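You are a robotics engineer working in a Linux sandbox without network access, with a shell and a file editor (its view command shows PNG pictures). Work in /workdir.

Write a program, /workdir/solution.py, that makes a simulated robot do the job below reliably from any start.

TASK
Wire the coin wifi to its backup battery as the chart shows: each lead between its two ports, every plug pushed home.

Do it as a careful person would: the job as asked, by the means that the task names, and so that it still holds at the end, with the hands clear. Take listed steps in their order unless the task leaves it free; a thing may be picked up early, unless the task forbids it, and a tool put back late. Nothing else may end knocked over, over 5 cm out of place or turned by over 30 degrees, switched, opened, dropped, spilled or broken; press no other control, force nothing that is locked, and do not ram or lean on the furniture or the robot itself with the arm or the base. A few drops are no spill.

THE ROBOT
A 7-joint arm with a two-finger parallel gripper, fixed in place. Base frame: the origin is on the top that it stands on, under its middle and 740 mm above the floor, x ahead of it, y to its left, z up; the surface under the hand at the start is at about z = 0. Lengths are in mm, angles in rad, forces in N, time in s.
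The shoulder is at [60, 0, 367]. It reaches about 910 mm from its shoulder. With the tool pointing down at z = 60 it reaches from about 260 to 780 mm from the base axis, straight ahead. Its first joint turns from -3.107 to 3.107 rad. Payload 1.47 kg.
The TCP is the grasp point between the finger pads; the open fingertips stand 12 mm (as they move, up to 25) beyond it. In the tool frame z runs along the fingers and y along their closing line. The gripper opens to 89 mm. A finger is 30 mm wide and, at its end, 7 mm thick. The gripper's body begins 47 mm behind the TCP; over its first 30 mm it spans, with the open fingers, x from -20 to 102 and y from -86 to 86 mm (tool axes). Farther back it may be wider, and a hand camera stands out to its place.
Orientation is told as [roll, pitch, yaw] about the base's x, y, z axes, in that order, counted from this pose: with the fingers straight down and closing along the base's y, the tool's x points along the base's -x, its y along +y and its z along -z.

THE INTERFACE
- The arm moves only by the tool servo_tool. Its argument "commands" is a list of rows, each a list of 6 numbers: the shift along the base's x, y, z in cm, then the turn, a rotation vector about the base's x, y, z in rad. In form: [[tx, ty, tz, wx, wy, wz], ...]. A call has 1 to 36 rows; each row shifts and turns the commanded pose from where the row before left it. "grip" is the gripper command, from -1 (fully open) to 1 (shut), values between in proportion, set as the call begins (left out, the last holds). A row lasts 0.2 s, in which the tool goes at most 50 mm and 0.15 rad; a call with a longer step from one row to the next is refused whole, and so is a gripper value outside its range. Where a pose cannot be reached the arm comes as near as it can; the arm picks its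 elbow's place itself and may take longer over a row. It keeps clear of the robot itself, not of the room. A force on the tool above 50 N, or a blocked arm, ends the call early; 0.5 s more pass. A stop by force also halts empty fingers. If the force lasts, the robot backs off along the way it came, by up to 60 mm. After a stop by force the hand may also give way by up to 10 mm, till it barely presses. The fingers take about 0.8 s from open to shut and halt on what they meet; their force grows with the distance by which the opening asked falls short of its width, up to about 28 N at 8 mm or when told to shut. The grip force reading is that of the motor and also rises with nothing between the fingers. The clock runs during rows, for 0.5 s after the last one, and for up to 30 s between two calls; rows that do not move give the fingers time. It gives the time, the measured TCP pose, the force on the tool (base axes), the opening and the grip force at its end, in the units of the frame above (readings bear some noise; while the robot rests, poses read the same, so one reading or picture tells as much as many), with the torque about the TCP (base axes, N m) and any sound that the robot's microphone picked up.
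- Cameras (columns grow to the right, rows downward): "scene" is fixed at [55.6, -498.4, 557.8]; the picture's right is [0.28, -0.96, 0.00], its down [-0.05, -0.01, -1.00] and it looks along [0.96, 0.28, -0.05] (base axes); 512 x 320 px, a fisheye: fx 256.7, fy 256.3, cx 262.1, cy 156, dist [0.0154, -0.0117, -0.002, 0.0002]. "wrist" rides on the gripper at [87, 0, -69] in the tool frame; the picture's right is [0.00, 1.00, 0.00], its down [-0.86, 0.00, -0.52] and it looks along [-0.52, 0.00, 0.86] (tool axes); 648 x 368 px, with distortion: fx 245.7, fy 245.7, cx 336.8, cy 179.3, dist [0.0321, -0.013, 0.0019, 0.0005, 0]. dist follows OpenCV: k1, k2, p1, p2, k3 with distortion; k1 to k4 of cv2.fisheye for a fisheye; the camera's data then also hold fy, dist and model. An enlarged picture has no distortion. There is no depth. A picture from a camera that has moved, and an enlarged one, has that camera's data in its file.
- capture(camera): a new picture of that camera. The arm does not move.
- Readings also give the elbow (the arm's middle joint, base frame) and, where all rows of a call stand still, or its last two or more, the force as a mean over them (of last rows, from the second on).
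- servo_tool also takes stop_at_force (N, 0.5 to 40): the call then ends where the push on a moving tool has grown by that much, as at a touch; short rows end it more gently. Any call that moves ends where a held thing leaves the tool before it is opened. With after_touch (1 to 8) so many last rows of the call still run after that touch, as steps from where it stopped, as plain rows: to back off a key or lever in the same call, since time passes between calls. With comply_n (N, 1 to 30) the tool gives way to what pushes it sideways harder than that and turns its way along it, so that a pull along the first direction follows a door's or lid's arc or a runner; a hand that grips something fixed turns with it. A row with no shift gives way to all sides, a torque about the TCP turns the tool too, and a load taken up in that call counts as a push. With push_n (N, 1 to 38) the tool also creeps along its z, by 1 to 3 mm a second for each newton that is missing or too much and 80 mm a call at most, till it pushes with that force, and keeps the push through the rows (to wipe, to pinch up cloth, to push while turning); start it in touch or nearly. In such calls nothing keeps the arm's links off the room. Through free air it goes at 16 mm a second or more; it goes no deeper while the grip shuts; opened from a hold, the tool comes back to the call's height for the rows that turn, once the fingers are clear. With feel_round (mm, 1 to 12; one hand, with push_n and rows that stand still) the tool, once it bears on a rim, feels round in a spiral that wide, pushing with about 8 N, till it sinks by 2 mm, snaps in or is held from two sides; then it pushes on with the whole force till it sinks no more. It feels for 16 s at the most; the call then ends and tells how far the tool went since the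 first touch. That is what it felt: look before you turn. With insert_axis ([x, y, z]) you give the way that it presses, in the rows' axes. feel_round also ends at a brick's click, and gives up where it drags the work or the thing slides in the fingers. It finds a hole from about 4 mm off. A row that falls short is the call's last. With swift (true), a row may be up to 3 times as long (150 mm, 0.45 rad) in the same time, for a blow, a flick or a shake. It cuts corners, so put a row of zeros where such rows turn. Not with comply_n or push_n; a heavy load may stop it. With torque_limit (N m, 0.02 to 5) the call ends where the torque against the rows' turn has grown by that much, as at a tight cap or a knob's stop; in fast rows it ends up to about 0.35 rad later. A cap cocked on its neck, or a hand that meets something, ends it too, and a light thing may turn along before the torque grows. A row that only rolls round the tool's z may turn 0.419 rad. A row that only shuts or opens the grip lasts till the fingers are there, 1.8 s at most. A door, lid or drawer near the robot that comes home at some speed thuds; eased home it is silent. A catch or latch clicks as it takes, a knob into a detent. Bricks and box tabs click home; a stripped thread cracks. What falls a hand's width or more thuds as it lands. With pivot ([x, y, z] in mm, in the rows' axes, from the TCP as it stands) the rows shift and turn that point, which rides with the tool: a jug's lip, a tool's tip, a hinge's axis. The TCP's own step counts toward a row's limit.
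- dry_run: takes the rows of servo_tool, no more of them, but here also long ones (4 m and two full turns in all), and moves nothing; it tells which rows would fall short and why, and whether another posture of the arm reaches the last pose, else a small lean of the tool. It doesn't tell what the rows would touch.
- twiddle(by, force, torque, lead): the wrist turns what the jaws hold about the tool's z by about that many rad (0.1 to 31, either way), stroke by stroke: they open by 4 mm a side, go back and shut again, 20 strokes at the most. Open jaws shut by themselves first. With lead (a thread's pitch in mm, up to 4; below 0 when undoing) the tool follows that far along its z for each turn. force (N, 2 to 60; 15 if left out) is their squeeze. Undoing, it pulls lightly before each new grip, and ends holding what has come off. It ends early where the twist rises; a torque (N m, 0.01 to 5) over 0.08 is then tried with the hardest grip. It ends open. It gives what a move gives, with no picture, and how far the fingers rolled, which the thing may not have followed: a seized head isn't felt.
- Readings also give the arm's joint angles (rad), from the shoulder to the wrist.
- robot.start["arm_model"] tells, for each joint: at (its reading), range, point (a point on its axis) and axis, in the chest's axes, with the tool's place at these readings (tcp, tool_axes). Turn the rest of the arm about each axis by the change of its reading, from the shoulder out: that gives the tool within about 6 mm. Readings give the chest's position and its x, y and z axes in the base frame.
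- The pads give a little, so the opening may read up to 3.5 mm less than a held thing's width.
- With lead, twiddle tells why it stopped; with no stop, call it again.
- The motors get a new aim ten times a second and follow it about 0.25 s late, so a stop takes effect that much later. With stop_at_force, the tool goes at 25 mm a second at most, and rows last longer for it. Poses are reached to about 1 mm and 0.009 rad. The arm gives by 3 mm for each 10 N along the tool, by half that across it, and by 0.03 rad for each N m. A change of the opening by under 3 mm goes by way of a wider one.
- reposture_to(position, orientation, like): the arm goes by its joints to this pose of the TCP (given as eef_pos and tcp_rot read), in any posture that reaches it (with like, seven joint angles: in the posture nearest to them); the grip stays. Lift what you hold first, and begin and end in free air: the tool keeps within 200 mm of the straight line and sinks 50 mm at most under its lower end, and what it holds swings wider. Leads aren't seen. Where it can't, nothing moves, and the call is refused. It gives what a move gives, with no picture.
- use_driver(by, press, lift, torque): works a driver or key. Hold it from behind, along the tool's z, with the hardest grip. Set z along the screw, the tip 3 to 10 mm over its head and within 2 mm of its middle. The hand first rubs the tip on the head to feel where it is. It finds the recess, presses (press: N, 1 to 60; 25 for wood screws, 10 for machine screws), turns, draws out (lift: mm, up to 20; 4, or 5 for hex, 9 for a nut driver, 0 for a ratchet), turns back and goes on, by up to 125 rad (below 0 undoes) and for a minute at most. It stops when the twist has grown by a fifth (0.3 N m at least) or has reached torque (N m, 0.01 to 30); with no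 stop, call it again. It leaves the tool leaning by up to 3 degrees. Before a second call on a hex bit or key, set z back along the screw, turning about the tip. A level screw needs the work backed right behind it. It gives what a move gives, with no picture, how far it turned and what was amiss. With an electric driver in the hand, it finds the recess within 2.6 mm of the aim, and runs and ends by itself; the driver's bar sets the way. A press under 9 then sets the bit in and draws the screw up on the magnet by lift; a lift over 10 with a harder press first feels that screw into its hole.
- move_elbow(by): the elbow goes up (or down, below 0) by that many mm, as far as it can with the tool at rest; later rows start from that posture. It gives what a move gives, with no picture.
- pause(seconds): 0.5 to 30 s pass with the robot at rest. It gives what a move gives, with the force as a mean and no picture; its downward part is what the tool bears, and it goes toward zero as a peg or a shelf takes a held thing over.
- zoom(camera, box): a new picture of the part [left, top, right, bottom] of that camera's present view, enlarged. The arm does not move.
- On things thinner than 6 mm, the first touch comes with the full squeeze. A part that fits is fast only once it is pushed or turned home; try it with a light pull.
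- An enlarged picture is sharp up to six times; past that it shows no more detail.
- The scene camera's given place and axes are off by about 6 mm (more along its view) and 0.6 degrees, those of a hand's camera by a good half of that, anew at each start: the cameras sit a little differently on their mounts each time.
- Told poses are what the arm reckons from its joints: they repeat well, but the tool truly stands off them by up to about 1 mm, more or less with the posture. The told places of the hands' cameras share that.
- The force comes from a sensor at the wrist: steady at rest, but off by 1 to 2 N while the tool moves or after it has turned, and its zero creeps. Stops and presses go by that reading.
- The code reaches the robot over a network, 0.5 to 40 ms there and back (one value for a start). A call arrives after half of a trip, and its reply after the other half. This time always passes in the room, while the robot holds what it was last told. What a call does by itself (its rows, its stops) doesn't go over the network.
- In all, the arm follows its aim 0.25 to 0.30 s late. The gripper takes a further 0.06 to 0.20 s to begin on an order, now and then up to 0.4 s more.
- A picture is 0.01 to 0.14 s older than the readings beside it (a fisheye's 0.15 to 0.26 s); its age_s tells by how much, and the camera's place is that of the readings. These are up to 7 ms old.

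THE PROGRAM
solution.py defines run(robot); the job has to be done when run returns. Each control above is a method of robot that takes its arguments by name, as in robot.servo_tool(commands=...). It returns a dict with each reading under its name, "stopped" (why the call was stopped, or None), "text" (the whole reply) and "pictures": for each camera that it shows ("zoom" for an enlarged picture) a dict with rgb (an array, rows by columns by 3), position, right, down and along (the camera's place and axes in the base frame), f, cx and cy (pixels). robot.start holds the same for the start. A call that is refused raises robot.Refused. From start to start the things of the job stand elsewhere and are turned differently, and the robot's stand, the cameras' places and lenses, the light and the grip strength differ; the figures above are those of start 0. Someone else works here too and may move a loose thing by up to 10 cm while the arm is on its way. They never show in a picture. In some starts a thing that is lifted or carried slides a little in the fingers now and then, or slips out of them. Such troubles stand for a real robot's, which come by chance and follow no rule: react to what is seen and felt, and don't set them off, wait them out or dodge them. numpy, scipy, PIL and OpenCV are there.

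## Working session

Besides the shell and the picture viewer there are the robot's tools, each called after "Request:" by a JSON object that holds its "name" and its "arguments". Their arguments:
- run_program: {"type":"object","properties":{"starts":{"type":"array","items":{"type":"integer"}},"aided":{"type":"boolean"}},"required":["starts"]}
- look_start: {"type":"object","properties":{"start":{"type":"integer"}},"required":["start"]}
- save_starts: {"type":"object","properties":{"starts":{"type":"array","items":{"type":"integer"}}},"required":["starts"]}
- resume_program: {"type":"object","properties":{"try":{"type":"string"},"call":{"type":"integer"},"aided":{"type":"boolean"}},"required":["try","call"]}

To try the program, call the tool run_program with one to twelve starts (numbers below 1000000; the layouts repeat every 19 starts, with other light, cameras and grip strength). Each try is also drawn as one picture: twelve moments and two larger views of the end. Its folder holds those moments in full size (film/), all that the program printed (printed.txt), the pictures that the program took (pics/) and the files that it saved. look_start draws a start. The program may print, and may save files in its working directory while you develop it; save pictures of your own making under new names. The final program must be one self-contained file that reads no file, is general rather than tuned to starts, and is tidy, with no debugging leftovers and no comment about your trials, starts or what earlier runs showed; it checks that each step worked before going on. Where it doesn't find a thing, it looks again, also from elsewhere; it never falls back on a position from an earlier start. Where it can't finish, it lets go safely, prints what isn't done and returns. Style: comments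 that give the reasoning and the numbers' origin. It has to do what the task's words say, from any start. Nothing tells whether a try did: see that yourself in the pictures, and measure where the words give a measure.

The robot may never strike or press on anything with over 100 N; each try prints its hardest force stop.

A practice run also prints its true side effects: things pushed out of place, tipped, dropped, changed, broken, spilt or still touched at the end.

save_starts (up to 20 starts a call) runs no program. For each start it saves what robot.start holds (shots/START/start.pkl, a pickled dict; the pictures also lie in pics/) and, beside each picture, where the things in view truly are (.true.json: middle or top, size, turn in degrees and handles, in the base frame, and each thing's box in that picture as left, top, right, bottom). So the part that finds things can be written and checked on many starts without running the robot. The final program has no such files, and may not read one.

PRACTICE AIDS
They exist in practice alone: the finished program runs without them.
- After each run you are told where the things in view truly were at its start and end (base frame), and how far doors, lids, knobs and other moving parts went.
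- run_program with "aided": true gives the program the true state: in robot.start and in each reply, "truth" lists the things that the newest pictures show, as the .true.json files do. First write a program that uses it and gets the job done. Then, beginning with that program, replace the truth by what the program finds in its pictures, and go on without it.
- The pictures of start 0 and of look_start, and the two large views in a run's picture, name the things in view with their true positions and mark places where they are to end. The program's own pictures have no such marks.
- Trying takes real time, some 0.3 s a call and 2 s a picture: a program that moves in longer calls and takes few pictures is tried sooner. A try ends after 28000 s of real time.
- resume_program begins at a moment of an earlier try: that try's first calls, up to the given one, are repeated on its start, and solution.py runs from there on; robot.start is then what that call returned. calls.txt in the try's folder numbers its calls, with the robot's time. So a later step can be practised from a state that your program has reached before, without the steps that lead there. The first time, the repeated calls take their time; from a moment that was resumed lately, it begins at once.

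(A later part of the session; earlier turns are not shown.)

```bash
cd /workdir/w; cat src/i_job.py | head -420
```

```text
# ------------------------------------------------------------------ gripping

OPEN_GAP = 26.0       # 5 mm or more on each side of a plug, yet narrow among the wires
CARRY_HEIGHT = 80.0   # of a carried plug; seated plugs and their wires reach up to 58
# Places for a held plug, in the port's frame. At the first, its glossy top mirrors no
# orange and can be made out; from the second the camera sees the hole over it.
HIGH_STAND_OFF = Pose((-60, 0, CARRY_HEIGHT - PORT_HEIGHT))
STAND_OFF = Pose((-50, 0, 0))
SNAG_FORCE = 5.0      # dragging a lead takes under 1 N, and a latched plug stands 12 N
# Centred here, the leaning fingers end 3 mm short of the plug's front and let it go home.
GRIP_SPOT = Pose((-17, 0, 0))


def tip_corners(gap):
    outer = gap / 2 + FINGER_THICKNESS
    return TIP + grid([-FINGER_WIDTH / 2, FINGER_WIDTH / 2], [-outer, outer], [0])


@dataclass(frozen=True)
class Grip:
    """A way to set the fingers astride a lead. The default is the one for plugging in."""
    lean: float = LEAN
    roll: float = 0.0    # about the lead; it tilts the hand away from a device beside it
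    flip: bool = False   # the camera on the pin's side

    def at(self, spot, depth, floor=1.0):
        """The tool pose at a spot (x along the lead). The fingertips go at most depth
        below the spot and stay floor above the table."""
        rolled = spot.R @ turn("x", self.roll)
        axes = rolled @ hand_axes(np.pi * self.flip, self.lean)
        pose = Pose(spot.p - axes @ TIP, axes)
        to_depth = depth - FINGER_WIDTH / 2 * abs(np.sin(self.lean))
        to_floor = (pose.out(tip_corners(OPEN_GAP))[:, 2].min() - floor) / rolled[2, 2]
        return pose.shifted(-rolled[:, 2] * min(to_depth, to_floor))


def other_grips(rolls):
    """Grips that do for moving a lead over the table, the firmest first (rolls in degrees)."""
    return [Grip(np.radians(lean), np.radians(roll), flip)
            for roll in rolls for lean in (0, 20, -20, 40) for flip in (False, True)]


def above(grip, height):
    """The pose from which the fingers come down on a grip without moving across the lead."""
    closing = grip.R[:, 1]
    return grip.shifted(height * unit(UP - closing * closing[2]))


def way_down(grip):
    near = above(grip, 28)
    return [near.shifted(UP * max(TRAVEL_HEIGHT - near.p[2], 20)), near, grip]


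def lying_flat(pose, height):
    return Pose(pose.p * [1, 1, 0] + height * UP, turn("z", pose.heading))


def steps_between(start, end):
    """Poses after start up to end, near enough to each other for Arm.plan."""
    shift, spin = start.step_to(end)
    count = int(np.ceil(max(np.linalg.norm(shift) / 80, np.linalg.norm(spin) / 0.42, 2)))
    return [start.toward(end, k / count) for k in range(1, count + 1)]


# ---------------------------------------------------------- one end of a lead

class Connection:
    """Brings one plug of a lead into one port."""

    def __init__(self, job, colour, device, label):
        self.job, self.arm, self.eye = job, job.arm, job.eye
        self.colour, self.kind = colour, PLUGS[colour]
        self.device, self.label = device, label
        self.home = self.pushed_again = False
        self.turns = 0      # how often it has been worked on
        self.setbacks = 0   # failures since its wire was last pulled to a new lie
        self.held = None   # the held plug's pose in the tool frame

    def __str__(self):
        return f"{self.colour} lead to {self.device} {self.label}"

    @property
    def port(self):
        return port_pose(self.job.fronts, self.device, self.label)

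    @property
    def partner(self):
        return next(c for c in self.job.connections if c.colour == self.colour and c is not self)

    # -- looking

    def zoom_on(self, plug, margin):
        return self.eye.zoom(plug.out(grid([-40 - margin, 13 + margin], [-8 - margin, 8 + margin], [-8, 8])))

    def look_at_plug(self, rough):
        """Measure a loose plug from above; returns its pose and the view."""
        rough = lying_flat(rough, self.kind.half)
        if not self.arm.go([self.eye.pose_to_see(rough.p, rough.heading + np.radians(angle), np.radians(dip), distance)
                            for dip, distance in ((68, 215), (55, 300)) for angle in (0, 40, -40, 90, -90, 180)]):
            raise Trouble("there is no place to see the plug from")
        view = self.zoom_on(rough, 24)
        plug, agreement = fit_plug([view], self.colour, rough, (10, 10, 1, 0.05, 0.05, 0.3), (4, 1.5, 0.5))
        print("top", agreement, rough.into(plug.p))
        if agreement < 0.6:
            raise Trouble("the plug is not where it was seen")
        return plug, view

    def look_at_port(self):
        """The pose of the plug that sticks in the port, or None."""
        front = self.job.fronts[self.device]
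        if not self.arm.go([self.eye.pose_to_see(front.out((10, 0, PORT_HEIGHT)), front.heading + np.radians(angle),
                                                 np.radians(60), 290) for angle in (0, 20, -20, 40, -40)]):
            raise Trouble("there is no place to see the port from")
        plug, agreement = fit_plug([self.zoom_on(self.port, 16)], self.colour, self.port,
                                   (8, 1, 0.1, 0.02, 0.02, 0.1), (4, 1.5, 0.4))
        print("in port", self, agreement, self.port.into(plug.p))
        return plug if agreement > 0.6 else None

    def other_wire_within(self, view, points):
        return np.count_nonzero(view.sample(view.other_leads(self.colour), points) > 0.7) > 5

    # -- planning

    def grip_pose(self, plug, grip=Grip(), floor=1.0):
        return grip.at(plug @ GRIP_SPOT, self.kind.half - 1, floor)

    def plan_to_port(self, lead_in, start, held):
        """Postures through the lead-in poses (from here, if none) that carry a held plug
        on from start to before the port, bowing out from the row where need be."""
        port = self.port
        way = steps_between(start, port @ HIGH_STAND_OFF)
        for bulge in (0, 50, 100):
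            bowed = [plug.shifted(-port.ahead * bulge * np.sin(np.pi * k / len(way))) for k, plug in enumerate(way, 1)]
            chain, _ = self.arm.plan(lead_in + [plug @ held.inverse() for plug in bowed + [port]], not lead_in)
            if chain:
                return chain[:-1]
        return None

    def plan_from_table(self, plug):
        grip = self.grip_pose(plug)
        lifted, held = lying_flat(plug, CARRY_HEIGHT), grip.inverse() @ plug
        if not self.arm.reaches(grip):
            return None
        return self.plan_to_port(way_down(grip) + [lifted @ held.inverse()], lifted, held)

    def fenced_off(self, start, end, leads):
        """Does the loop of a finished lead lie across the straight way between two points?"""
        way = np.linspace(start[:2], end[:2], 60)
        return any(cdist(way, leads[c.colour].wire[:, :2]).min(initial=np.inf) < 6
                   for c in self.job.connections if c.home and c.partner.home)

    def better_places(self, plug, leads, by_wire):
        """A few poses near the plug's, best first, from which it can be taken to its port."""
        row, plug = self.job.row, lying_flat(plug, self.kind.half)
        others = np.vstack([lead.wire for colour, lead in leads.items() if colour != self.colour])
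        rated, turns = [], (0,) if by_wire else (0, 35, -35, 70, -70)
        for distance, heading, spin in grid([50, 85, 120, 170], np.radians(np.arange(0, 360, 30)), np.radians(turns)):
            place = plug.shifted(distance * level(heading)) @ Pose(R=turn("z", spin))
            ahead, aside, _ = row.into(place.out(MIDDLE))
            crowd = cdist(place.out(grid([-40, -20, 0], [0], [0])), others).min(initial=np.inf)
            reach = np.linalg.norm((place.p - self.arm.kin.shoulder)[:2])
            cost = (distance / 100 + abs(spin) + 3 * ramp(crowd, 35, 10) + 4 * ramp(-ahead, 130, 50)
                    + 9 * ramp(-ahead, 280, 380) + 9 * ramp(abs(aside), 380, 520)   # the table's edges
                    + 4 * ramp(reach, 300, 150) + 4 * ramp(reach, 650, 800)
                    + 4 * self.fenced_off(place.p, self.port.p, leads)
                    + 3 * by_wire * max(level(heading) @ plug.ahead, 0))            # a wire pushes badly
            if self.partner.home:   # the lead must not be pulled taut
                now, then = np.linalg.norm([plug.p, place.p] - self.partner.port.out((-60, 0, 0)), axis=1)
                cost += 0.2 * max(then - max(now, 220), 0)
            rated.append((cost, place))
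        rated.sort(key=lambda entry: entry[0])
        return list(islice((place for _, place in rated[:40] if self.plan_from_table(place)), 3))

    # -- handling

    def take(self, plug, top_view, chain, grip=Grip()):
        """Close the fingers on a loose plug. The chain begins with the way down to it."""
        arm, half = self.arm, self.kind.half
        arm.travel(chain[0])
        arm.take_posture(chain[1])
        # The second view gives the height, and shows if the plug has been moved meanwhile.
        plug, agreement = fit_plug([top_view, self.zoom_on(plug, 14)], self.colour, plug,
                                   (4, 4, 3, 0.12, 0.12, 0.15), (1.5, 0.4))
        print("both", agreement, plug.p, np.degrees(Rotation.from_matrix(plug.R).as_euler("xyz")))
        if agreement < 0.7:
            raise Trouble("two looks at the plug disagree")
        if plug.out(MIDDLE)[2] < half + 1.5 and plug.R[2, 2] > np.cos(0.1):
            plug = lying_flat(plug, half)
        else:   # it rests on a wire; the pads will take out its roll
            plug = Pose(plug.p, turn("z", plug.heading) @ turn("y", -np.arcsin(plug.ahead[2])))
        # Fingers that stay above a wire beside the plug do not pinch it.
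        swept = lying_flat(plug, WIRE_RADIUS).out(grid(np.arange(-33, -16), np.arange(-21, 22), [0]))
        crowded = self.other_wire_within(top_view, swept)
        self.close_on(plug @ Pose(R=turn("x", grip.roll)),
                      self.grip_pose(plug, grip, 2 * WIRE_RADIUS + 0.7 if crowded and not grip.roll else 1.0))
        print("closed", crowded, arm.gap)

    def close_on(self, plug, pose):
        arm = self.arm
        arm.slide(above(pose, 18))
        arm.slide(pose, speed=25, stop_at_force=6)
        if np.linalg.norm(arm.pose.p - pose.p) > 4.5:
            raise Trouble("the fingers met something on their way down")
        arm.set_gap(0)
        self.held = arm.pose.inverse() @ plug
        self.held.p[1] = 0   # the pads centre it
        if abs(arm.gap - 2 * self.kind.half) > 1.0:
            self.held = None
            raise Trouble(f"the fingers closed to {arm.gap} mm, which is not the plug's width")

    def check_held(self):
        if self.arm.gap < 2 * self.kind.half - 3:
            self.held = None
            raise Trouble("the plug slipped out of the fingers")

    def measure_held(self):
        """See how the plug sits in the fingers now; it may have slid on the way."""
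        self.check_held()
        guess = self.arm.pose @ self.held
        view = self.eye.zoom(guess.out(grid([-40, 0], [-14, 14], [-16, 16])))
        plug = fit_held_plug(view, self.colour, guess, (2.0, 2.0, 0.1))
        if plug is None:
            raise Trouble("the plug does not show between the fingers")
        print("held", guess.into(plug.p), np.degrees(Pose().step_to(guess.inverse() @ plug)[1][1]))
        self.held = view.tool.inverse() @ plug
        reach = self.held.into(tip_corners(0))[:, 0].max()
        if not -12 < reach < 0 or self.arm.room.hand_clearance(self.port @ self.held.inverse()) < -3:
            raise Trouble("the plug sits badly in the fingers")

    def follow(self, chain):
        """Carry the plug through these postures, feeling for a snagged lead."""
        arm = self.arm
        for posture in chain:
            before = arm.aim
            arm.slide(Pose(*arm.kin.forward(posture)[:2]), stop_at_force=SNAG_FORCE)
            self.check_held()
            if arm.reading["stopped"]:
                arm.slide(before)
                raise Trouble("the lead is snagged")
            arm.take_posture(posture)   # in a straight move the arm picks its own elbow

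    def release(self):
        self.held = None
        self.arm.set_gap(OPEN_GAP)
        self.arm.slide(self.arm.aim @ Pose((0, 0, -35)))

    def put_down(self):
        """Lay the held plug on the table, clear of the fronts, and let go."""
        arm, row = self.arm, self.job.row
        plug = arm.aim @ self.held
        if plug.p[2] > 25:
            arm.slide(arm.aim.shifted(-row.ahead * max(row.into(plug.p)[0] + 70, 0)), stop_at_force=8)
            plug = arm.aim @ self.held
            arm.slide(arm.aim.shifted(UP * (self.kind.half - plug.p[2])), stop_at_force=4)
        self.release()

    # -- plugging in

    def carry(self, chain):
        arm = self.arm
        plug = arm.aim @ self.held
        arm.slide(arm.aim.shifted(6 * UP - 15 * plug.ahead), speed=60)   # sheds a wire that lies on the pin
        self.follow(chain)

    def standing_out(self):
        return -self.port.into(self.arm.pose.out(self.held.p))[0]

    def push(self, force):
        """Push the plug along the port's axis; True if it is latched afterwards."""
        arm, ahead = self.arm, self.port.ahead
        # The arm gives by half a millimetre for each newton, so the aim lies well beyond.
        arm.slide(arm.aim.shifted(ahead * (self.standing_out() + 16)), speed=6, stop_at_force=force)
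        print("push", self.port.into(arm.pose.out(self.held.p)), arm.sounds)
        if "snap" in arm.sounds:
            return True
        return self.standing_out() < 3 and not arm.slide(arm.aim.shifted(-9 * ahead), speed=5, stop_at_force=SNAG_FORCE)

    def line_up(self):
        """Bring the pin's tip to just before the hole."""
        arm, port = self.arm, self.port
        arm.slide(port @ HIGH_STAND_OFF @ self.held.inverse())
        self.measure_held()
        arm.slide(port @ STAND_OFF @ self.held.inverse())
        # Seen from this posture, the hole shares the errors of the arm and the camera with the plug.
        view = self.eye.zoom(port.out(grid([0], [0], [-22, 22])))
        score, shift = peak(port_likeness(view, port, self.device, self.label, 4, 8 if self.label in FLAT_PORTS else 6))
        print("port", score, shift)
        goal = port @ Pose(shift * (score > 0.7) - (self.kind.pin + 4, 0, 0)) @ self.held.inverse()
        arm.slide(goal, speed=60)
        for _ in range(2):   # the arm stops up to a millimetre off its aim
            miss = goal.out(self.held.p) - arm.pose.out(self.held.p)
            print("miss", miss @ port.R)
            if np.linalg.norm(np.cross(miss, port.ahead)) > 0.25:
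                arm.slide(arm.aim.shifted(miss))

    def insert(self):
        arm, port = self.arm, self.port
        for _ in range(3):
            self.line_up()
            arm.sounds = ""
            if self.push(15):   # twice what the detent takes
                return self.finish()
            arm.servo([STILL] * 3, push_n=8, feel_round=4, insert_axis=port.ahead.tolist())
            print("felt", port.into(arm.pose.out(self.held.p)), arm.sounds)
            arm.aim = arm.pose   # feeling round leaves the hand askew
            arm.slide(Pose(arm.pose.out(self.held.p), port.R) @ self.held.inverse())
            if self.push(20):
                return self.finish()
            arm.slide(arm.aim.shifted(-20 * port.ahead), speed=20, stop_at_force=8)
        raise Trouble("the plug does not go in")

    def finish(self):
        self.release()
        self.home = True

    def push_again(self, plug):
        """Take hold of a plug that sticks in the port, and push it home."""
        pose = self.grip_pose(plug)
        chain, _ = self.arm.plan(way_down(pose))
        if not chain:
            raise Trouble("the hand cannot get at the plug in the port")
        self.arm.travel(chain[0])
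        self.close_on(plug, pose)
        self.arm.sounds = ""
        if not self.push(18):
            raise Trouble("the plug does not latch")
        self.finish()

    # -- freeing a plug

    def move_by_plug(self, plug, top_view, leads):
        """Lay the plug down at a better place, with whatever grip gets at it."""
        arm, places = self.arm, self.better_places(plug, leads, by_wire=False)
        for grip in other_grips((0, 10, -10, 17, -17)):
            pose = self.grip_pose(plug, grip)
            held = pose.inverse() @ plug @ Pose(R=turn("x", grip.roll))
            for place in places if arm.reaches(pose) else ():
                way = steps_between(above(pose, 20), place.shifted(20 * UP) @ held.inverse())
                chain, _ = arm.plan(way_down(pose) + way)
                if chain:
                    print("move by plug", grip, self.job.row.into(plug.p), self.job.row.into(place.p))
                    self.take(plug, top_view, chain, grip)
                    arm.slide(above(arm.aim, 20), speed=60)
                    self.follow(chain[3:])
                    arm.slide(place @ self.held.inverse(), stop_at_force=4)
                    self.release()
                    return True
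        return False

    def move_by_wire(self, plug, leads):
        """Pull the plug to a better place by its wire, gripped as near to it as possible."""
        arm, places = self.arm, self.better_places(plug, leads, by_wire=True)
        course = trace_wire(leads[self.colour].wire, plug.out((-self.kind.length - BOOT_LENGTH, 0, 0)))
        others = np.vstack([lead.wire for colour, lead in leads.items() if colour != self.colour])
        for k in range(4, min(len(course) - 20, 44), 3):
            spot = Pose(course[k] * [1, 1, 0] + WIRE_RADIUS * UP, turn("z", azimuth(course[k - 2] - course[k + 2])))
            if cdist([spot.p], others).min(initial=np.inf) < 22:
                continue
            for grip in other_grips((0,)):
                pose = grip.at(spot, WIRE_RADIUS, 0)
                for place in places if arm.reaches(pose) else ():
                    shift = (place.p - plug.p) * [1, 1, 0]
                    chain, _ = arm.plan(way_down(pose) + steps_between(pose, pose.shifted(shift)))
                    if chain and not self.fenced_off(spot.p, spot.p + shift, leads):
                        print("move by wire", k, grip, self.job.row.into(plug.p), self.job.row.into(place.p))
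                        self.pull_wire(spot, grip, chain, shift)
                        return True
        return False

    def pull_wire(self, spot, grip, chain, shift):
        arm, self.setbacks = self.arm, 0
        arm.travel(chain[0])
        # Seen along its length, the wire's place across does not depend on its height.
        around = grid(np.arange(-14, 15), np.arange(-18, 19), [0])
        view = self.eye.zoom(spot.out(1.5 * around))
        on_wire = around[view.sample(view.mask(self.colour), spot.out(around)) > 0.5]
        if len(on_wire) < 40:
            raise Trouble("the wire is not where it was seen")
        slope, aside = np.polyfit(on_wire[:, 0], on_wire[:, 1], 1)
        pose = grip.at(spot @ Pose((0, aside, 0), turn("z", np.clip(slope, -0.2, 0.2))), WIRE_RADIUS, 0)
        arm.slide(above(pose, 14))
        arm.slide(above(pose, -2), speed=12, stop_at_force=3)   # down to the table
        arm.slide(above(arm.aim, 0.5))
        arm.set_gap(0)
        print("wire", aside, slope, arm.gap, arm.pose.p[2] - pose.p[2])
        arm.slide(above(arm.aim, 8), speed=60)   # over the other wires
        arm.slide(arm.aim.shifted(shift), stop_at_force=SNAG_FORCE)
        print("towed", arm.gap)
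        self.release()

    # -- the whole step

    def advance(self, rough, leads):
        """Plug in the loose plug seen at this pose, or else make that possible."""
        plug, view = self.look_at_plug(rough)
        spine = plug.out(grid(np.arange(-self.kind.length - BOOT_LENGTH - 4, 0, 0.5), [-0.5, 0.5], [3]))
        # Lifted from under a wire or out of a loop, the lead would hook round the other one.
        hemmed_in = self.other_wire_within(view, spine) or self.fenced_off(plug.p, self.port.p, leads)
        chain = self.plan_from_table(plug)
        print("hemmed", hemmed_in, "chain", bool(chain), self.job.row.into(plug.p), np.degrees(wrap(plug.heading - self.job.row.heading)))
        if (hemmed_in and self.turns % 4 < 3 or self.setbacks >= 2) and self.move_by_wire(plug, leads):
            return
        if chain:
            self.take(plug, view, chain)
            self.carry(chain[3:])
            self.insert()
        elif not (self.move_by_plug(plug, view, leads) or self.move_by_wire(plug, leads)):
            raise Trouble("the hand can get neither at the plug nor at its wire")


# ------------------------------------------------------------- the whole job

class Job:
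    def __init__(self, robot):
        self.arm = Arm(robot)
        self.eye = Eye(self.arm)
        self.fronts = {}
        self.connections = [Connection(self, colour, *end) for colour, ends in CHART.items() for end in ends]

    @property
```

```bash
cd /workdir/w; sed -n 420,531p src/i_job.py; cat src/d_view.py src/e_dev.py
```

```text
    @property
    def row(self):
        return self.fronts["router"]

    def survey(self):
        self.fronts = find_row(self.arm, self.eye)
        self.arm.set_gap(OPEN_GAP)
        find_ports(self.arm, self.eye, self.fronts)

    def look_over_table(self, colour):
        """Map the leads, from more places while a loose plug of this colour is missing."""
        loose = sum(c.colour == colour and not c.home for c in self.connections)
        views, leads = [], None
        # The fingers hide what is beyond the point looked at: ahead, aside, degrees turned.
        for stations in (((20, 170, 0), (20, -220, 0)), ((-60, 330, 55), (-60, -380, -55)), ((-170, 0, 0),)):
            for ahead, aside, turned in stations:
                if self.arm.go([self.eye.pose_to_see(self.row.out((ahead, aside, 0)), self.row.heading + np.radians(turned + angle),
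                                                     np.radians(dip), 430)
                                for angle in (0, 25, -25, 50, -50) for dip in (64, 54)]):
                    views.append(self.eye.look())
                    self.hide_devices(views[-1])
            if views:
                leads = map_leads(views, self.row)
                if len(leads[colour].plugs) >= loose:
                    break
        if leads is None:
            raise Trouble("there is no place to see the table from")
        return leads

    def hide_devices(self, view):
        """Keep the print on the casings, and the seated plugs, out of the map."""
        for name, kind in DEVICES.items():
            view.hide(self.fronts[name].out(grid([0, kind.depth], [-kind.width / 2, kind.width / 2], [15, kind.height])))
        for connection in self.connections:
            if connection.home:
                view.hide(connection.port.out(grid([-32, 0], [-10, 10], [-10, 10])))

    def work_on(self, connection):
        leads = self.look_over_table(connection.colour)
        lead, partner = leads[connection.colour], connection.partner
        side = unit(connection.port.p - partner.port.p)
        plugs = lead.plugs[:1 if partner.home else 2]
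        print("==", connection, len(lead.plugs))
        known_end = partner.port.p
        if len(plugs) == 1 and not partner.home and (plugs[0].p - lead.wire.mean(0)) @ side < 0:
            known_end = plugs.pop().p   # the only plug in sight is the other end's
        if plugs:
            connection.advance(max(plugs, key=lambda plug: plug.p @ side), leads)
            return
        stuck = connection.look_at_port()
        if stuck:
            connection.push_again(stuck)
            return
        if len(lead.wire) < 100:
            raise Trouble("the lead is not in sight")
        # The plug is hidden, presumably just beyond the end of what shows of its wire.
        course = trace_wire(lead.wire, known_end)
        onward = unit(course[-1] - course[-min(6, len(course))])
        if not connection.move_by_wire(Pose(course[-1] + 40 * onward, turn("z", azimuth(onward))), leads):
            raise Trouble("the plug is hidden and its wire out of reach")

    def inspect(self, connection):
        plug = connection.look_at_port()
        if plug is None:
            connection.home = False
        # The look is good to about a millimetre, so a doubtful plug is pushed once more.
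        elif connection.port.into(plug.p)[0] < (-2.5 if connection.pushed_again else -0.8):
            connection.home, connection.pushed_again = False, True
            self.update_room()
            connection.push_again(plug)

    def update_room(self):
        self.arm.room.set_devices(self.fronts, [c.port for c in self.connections if c.home])

    def attempt(self, step, connection):
        """Run a step; if it goes wrong, leave the hand empty and free."""
        self.update_room()
        try:
            step(connection)
        except (Trouble, self.arm.robot.Refused) as trouble:
            print(f"{connection}: {trouble}")
            holder = next((c for c in self.connections if c.held), None)
            if holder:
                holder.put_down()
            elif abs(self.arm.gap - OPEN_GAP) > 3:
                connection.release()
            connection.setbacks += 1
        connection.turns += 1

    def wire_up(self):
        for _ in range(36):
            left = [c for c in self.connections if not c.home]
            if left:
                # Four goes at one connection, then it is the others' turn.
                self.attempt(self.work_on, min(left, key=lambda c: c.turns // 4))
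                continue
            for connection in sorted(self.connections, key=lambda c: self.row.into(c.port.p)[1]):
                self.attempt(self.inspect, connection)
            if all(c.home for c in self.connections):
                return


def run(robot):
    job = Job(robot)
    try:
        job.survey()
        job.wire_up()
    except (Trouble, robot.Refused) as trouble:
        print(f"Stopped: {trouble}")
    job.arm.rise(200)
    left = [str(c) for c in job.connections if not c.home]
    print("Not done: " + "; ".join(left) if left else "All six plugs are home.")
# ----------------------------------------------------------------- pictures

GRAIN = 0.04   # added to the brightness, so that the grain in dark parts is not taken for colour


class View:
    """One wrist picture, with the means to look up what it shows at points in space."""

    def __init__(self, eye, picture, tool, gap):
        self.eye, self.tool, self.gap = eye, tool, gap
        self.raw = np.asarray(picture["rgb"])
        axes = np.column_stack([picture["right"], picture["down"], picture["along"]])
        self.told = Pose(picture["position"], Rotation.from_matrix(axes).as_matrix())
        self.focal = np.array([picture["f"], picture.get("fy", picture["f"])])
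        self.centre = np.array([picture["cx"], picture["cy"]])
        self.dist = np.array(picture.get("dist", np.zeros(5)), float)
        self.cache = {}
        self.unhidden = np.ones(self.raw.shape[:2], np.float32)
        # The fingers and their links block part of the view; opening draws their tips back.
        inner, tip = gap / 2 - 1, np.interp(gap, [30, 45, FULL_GAP], [TIP[2], 24, 12.4]) + 3
        finger = np.vstack([grid([-17, 17], [inner, inner + 16], [tip]),
                            grid([-17, 17], [inner - 3, inner + 55], [-50])])
        for side in (1, -1):
            self.hide(tool.out(finger * [1, side, 1]))

    @property
    def camera(self):
        return self.told @ self.eye.mount_error

    def project(self, points):
        local = self.camera.into(points)
        # The lens polynomial folds back far outside the picture; such points are clipped.
        flat = local[..., :2] / np.maximum(local[..., 2:], 1e-3)
        x, y = np.moveaxis(np.clip(flat, [-1.6, -1.0], [1.6, 1.0]), -1, 0)
        k1, k2, p1, p2, k3 = self.dist
        r2 = x * x + y * y
        radial = 1 + r2 * (k1 + r2 * (k2 + r2 * k3))
        bent = np.stack([x * radial + 2 * p1 * x * y + p2 * (r2 + 2 * x * x),
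                         y * radial + p1 * (r2 + 2 * y * y) + 2 * p2 * x * y], -1)
        return bent * self.focal + self.centre

    def on_plane(self, pixels, point, normal):
        """Where the rays through these pixels meet a plane."""
        flat = ((np.asarray(pixels, float) - self.centre) / self.focal).reshape(-1, 1, 2)
        flat = cv2.undistortPoints(flat, np.eye(3), self.dist).reshape(-1, 2)
        camera = self.camera
        rays = np.column_stack([flat, np.ones(len(flat))]) @ camera.R.T
        return camera.p + rays * ((point - camera.p) @ normal / (rays @ normal))[:, None]

    def sample(self, image, points):
        """The image's values at points in space; zero outside the picture."""
        pixels = np.moveaxis(self.project(points)[..., ::-1], -1, 0)
        return ndimage.map_coordinates(image, pixels, order=1, output=np.float32)

    @property
    def rgb(self):
        """White-balanced, 0 to 1, with the grain smoothed."""
        if "rgb" not in self.cache:
            smooth = cv2.GaussianBlur(self.raw.astype(np.float32) / 255, (0, 0), 0.7)
            self.cache["rgb"] = smooth * self.eye.gains.astype(np.float32)
        return self.cache["rgb"]

    def hide(self, corners):
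        """Mark what lies behind a convex body as unseen."""
        cv2.fillConvexPoly(self.unhidden, cv2.convexHull(self.project(corners).round().astype(np.int32)), 0)

    def tint(self, colour):
        """How strongly each pixel leans to a lead's colour: zero or less for grey and wood.

        Hues are near 3 (red), 27 (orange), 47 (yellow) and 218 degrees (blue). The wood's
        is near 32, so the measures for red and yellow are made to vanish there.
        """
        r, g, b = np.moveaxis(self.rgb, -1, 0)
        most = self.rgb.max(-1)
        if colour == "yellow":   # deep shadows on the wood turn yellowish, hence the 0.25
            return 1.5 * (g - b - 1.2 * np.abs(r - g)) / (most + 0.25)
        return (r - g - 1.5 * np.abs(g - b) if colour == "red" else b - r) / (most + GRAIN)

    def mask(self, colour):
        """How surely each pixel has the colour of a lead or a casing, 0 to 1."""
        if colour not in self.cache:
            r, g, b = np.moveaxis(self.rgb, -1, 0)
            most, least = self.rgb.max(-1), self.rgb.min(-1)
            usual = np.median(most)
            if colour in PLUGS:
                sure = ramp(self.tint(colour), 0.14, 0.32)
            elif colour == "orange":
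                sure = ramp(np.minimum(r - g, g - b) / (most + GRAIN), 0.24, 0.32) * ramp(most / usual, 0.6, 1.2)
            elif colour == "white":
                sure = ramp(least / (most + GRAIN), 0.7, 0.82) * ramp(least / usual, 0.6, 1.3)
            else:
                sure = ramp(most / usual, 0.8, 0.5)
            self.cache[colour] = sure
        return self.cache[colour]

    def other_leads(self, colour):
        return np.max([self.mask(other) for other in PLUGS if other != colour], axis=0)


def ramp(values, zero, one):
    return np.clip((values - zero) / (one - zero), 0, 1)


class Eye:
    """The wrist camera, with what is learnt about it during the run."""

    def __init__(self, arm):
        self.arm = arm
        self.mount_error = Pose()   # the true camera in the frame of the told one
        self.gains = np.ones(3)
        self.first = View(self, arm.robot.start["pictures"]["wrist"], arm.pose, arm.gap)
        self.mount = arm.pose.inverse() @ self.first.told

    def look(self):
        self.arm.settle()
        picture = self.arm.robot.capture(camera="wrist")["pictures"]["wrist"]
        return View(self, picture, self.arm.pose, self.arm.gap)

    def zoom(self, points):
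        """An enlarged picture that holds these points."""
        self.arm.settle()
        # The camera rides on the tool, so the first view tells where they appear.
        pixels = self.first.project(self.first.tool.out(self.arm.pose.into(points)))
        size = np.array(self.first.raw.shape[1::-1])
        half = size * np.clip((np.ptp(pixels, axis=0) / size).max(), 1 / 6, 0.9) / 2
        middle = np.clip((pixels.min(0) + pixels.max(0)) / 2, half, size - half)
        box = [int(round(v)) for v in np.r_[middle - half, middle + half]]
        picture = self.arm.robot.zoom(camera="wrist", box=box)["pictures"]["zoom"]
        return View(self, picture, self.arm.pose, self.arm.gap)

    def balance(self, views):
        """The brightest things in view, the chart and the router, are white."""
        pixels = np.vstack([view.raw.reshape(-1, 3) for view in views]).astype(float)
        pixels = pixels[pixels.max(1) < 250]
        white = np.median(pixels[pixels.min(1) >= np.percentile(pixels.min(1), 98)], axis=0)
        self.gains = white.mean() / white
        for view in views:
            view.cache.clear()

    def pose_to_see(self, target, heading, dip, distance):
        """The tool pose from which the camera looks at the target, dip below the level."""
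        own_dip = np.arcsin(self.mount.R[2, 2])   # with the fingers straight down
        axes = hand_axes(heading, own_dip - dip)
        place = target - distance * (np.cos(dip) * level(heading) - np.sin(dip) * UP)
        return Pose(place - axes @ self.mount.p, axes)


def share_of_colour(views, colour, points):
    """For each point, the share of the views that see it in which it has this colour."""
    seen = sum(view.sample(view.unhidden, points) for view in views)
    coloured = sum(view.sample(view.mask(colour) * view.unhidden, points) for view in views)
    return coloured / (seen + 0.2)


# ------------------------------------------------------ finding the devices

def match_row(views):
    """Where a black, a white and an orange box in a row explain the views best.

    Points inside a box show its colour from every side, so each box is tested near its
    foot and near its top. Returns a score (0 to 1) and the rough pose of every front.
    """
    cell, reach = 10.0, 36
    xs, ys = np.arange(-600, 1150, cell), np.arange(-1100, 1100, cell)
    solid = {}
    for name, kind in DEVICES.items():
        points = grid(xs, ys, [15, kind.height - 5]).reshape(len(xs), len(ys), 2, 3)
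        solid[name] = share_of_colour(views, kind.colour, points) @ np.float32([0.35, 0.65])
    steps = np.arange(-reach, reach + 1) * cell
    around = grid(steps, steps, [0]).reshape(len(steps), len(steps), 3)
    best_score, row = -1.0, None
    for heading in np.radians(np.arange(0, 360, 3)):
        local = around @ turn("z", heading)
        score = 1.0
        for name, kind in DEVICES.items():
            foot = (ramp(np.abs(local[..., 0] - kind.depth / 2) - kind.depth / 2, 5, -5)
                    * ramp(np.abs(local[..., 1] + kind.row_offset) - kind.width / 2, 5, -5))
            fill = cv2.filter2D(solid[name], -1, foot / foot.sum(), borderType=cv2.BORDER_CONSTANT)
            score = score * np.cbrt(np.maximum(fill, 0))
        i, j = np.unravel_index(score.argmax(), score.shape)
        if score[i, j] > best_score:
            best_score, row = score[i, j], Pose((xs[i], ys[j], 0), turn("z", heading))
    return best_score, {name: row @ Pose((0, -kind.row_offset, 0)) for name, kind in DEVICES.items()}


def find_row(arm, eye):
    """Look round from above the chart's height till the row of devices is made out."""
    views = [eye.first]
    arm.rise(430)
    base = arm.kin.shoulder * [1, 1, 0]
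    outward = azimuth(arm.pose.p - base)
    # Drawn in toward the robot, the hand is farther from the walls than where it began.
    place = base + 330 * level(outward) + 450 * UP
    for count, aside in enumerate(np.radians([45, -45, 100, -100, 160, 15, -15]), 1):
        if arm.go([Pose(place, hand_axes(outward + aside, 0.05))]):
            views.append(eye.look())
        if count >= 2:
            eye.balance(views)
            score, fronts = match_row(views)
            if score > 0.5:
                return fronts
    raise Trouble("the three devices were not found")
```

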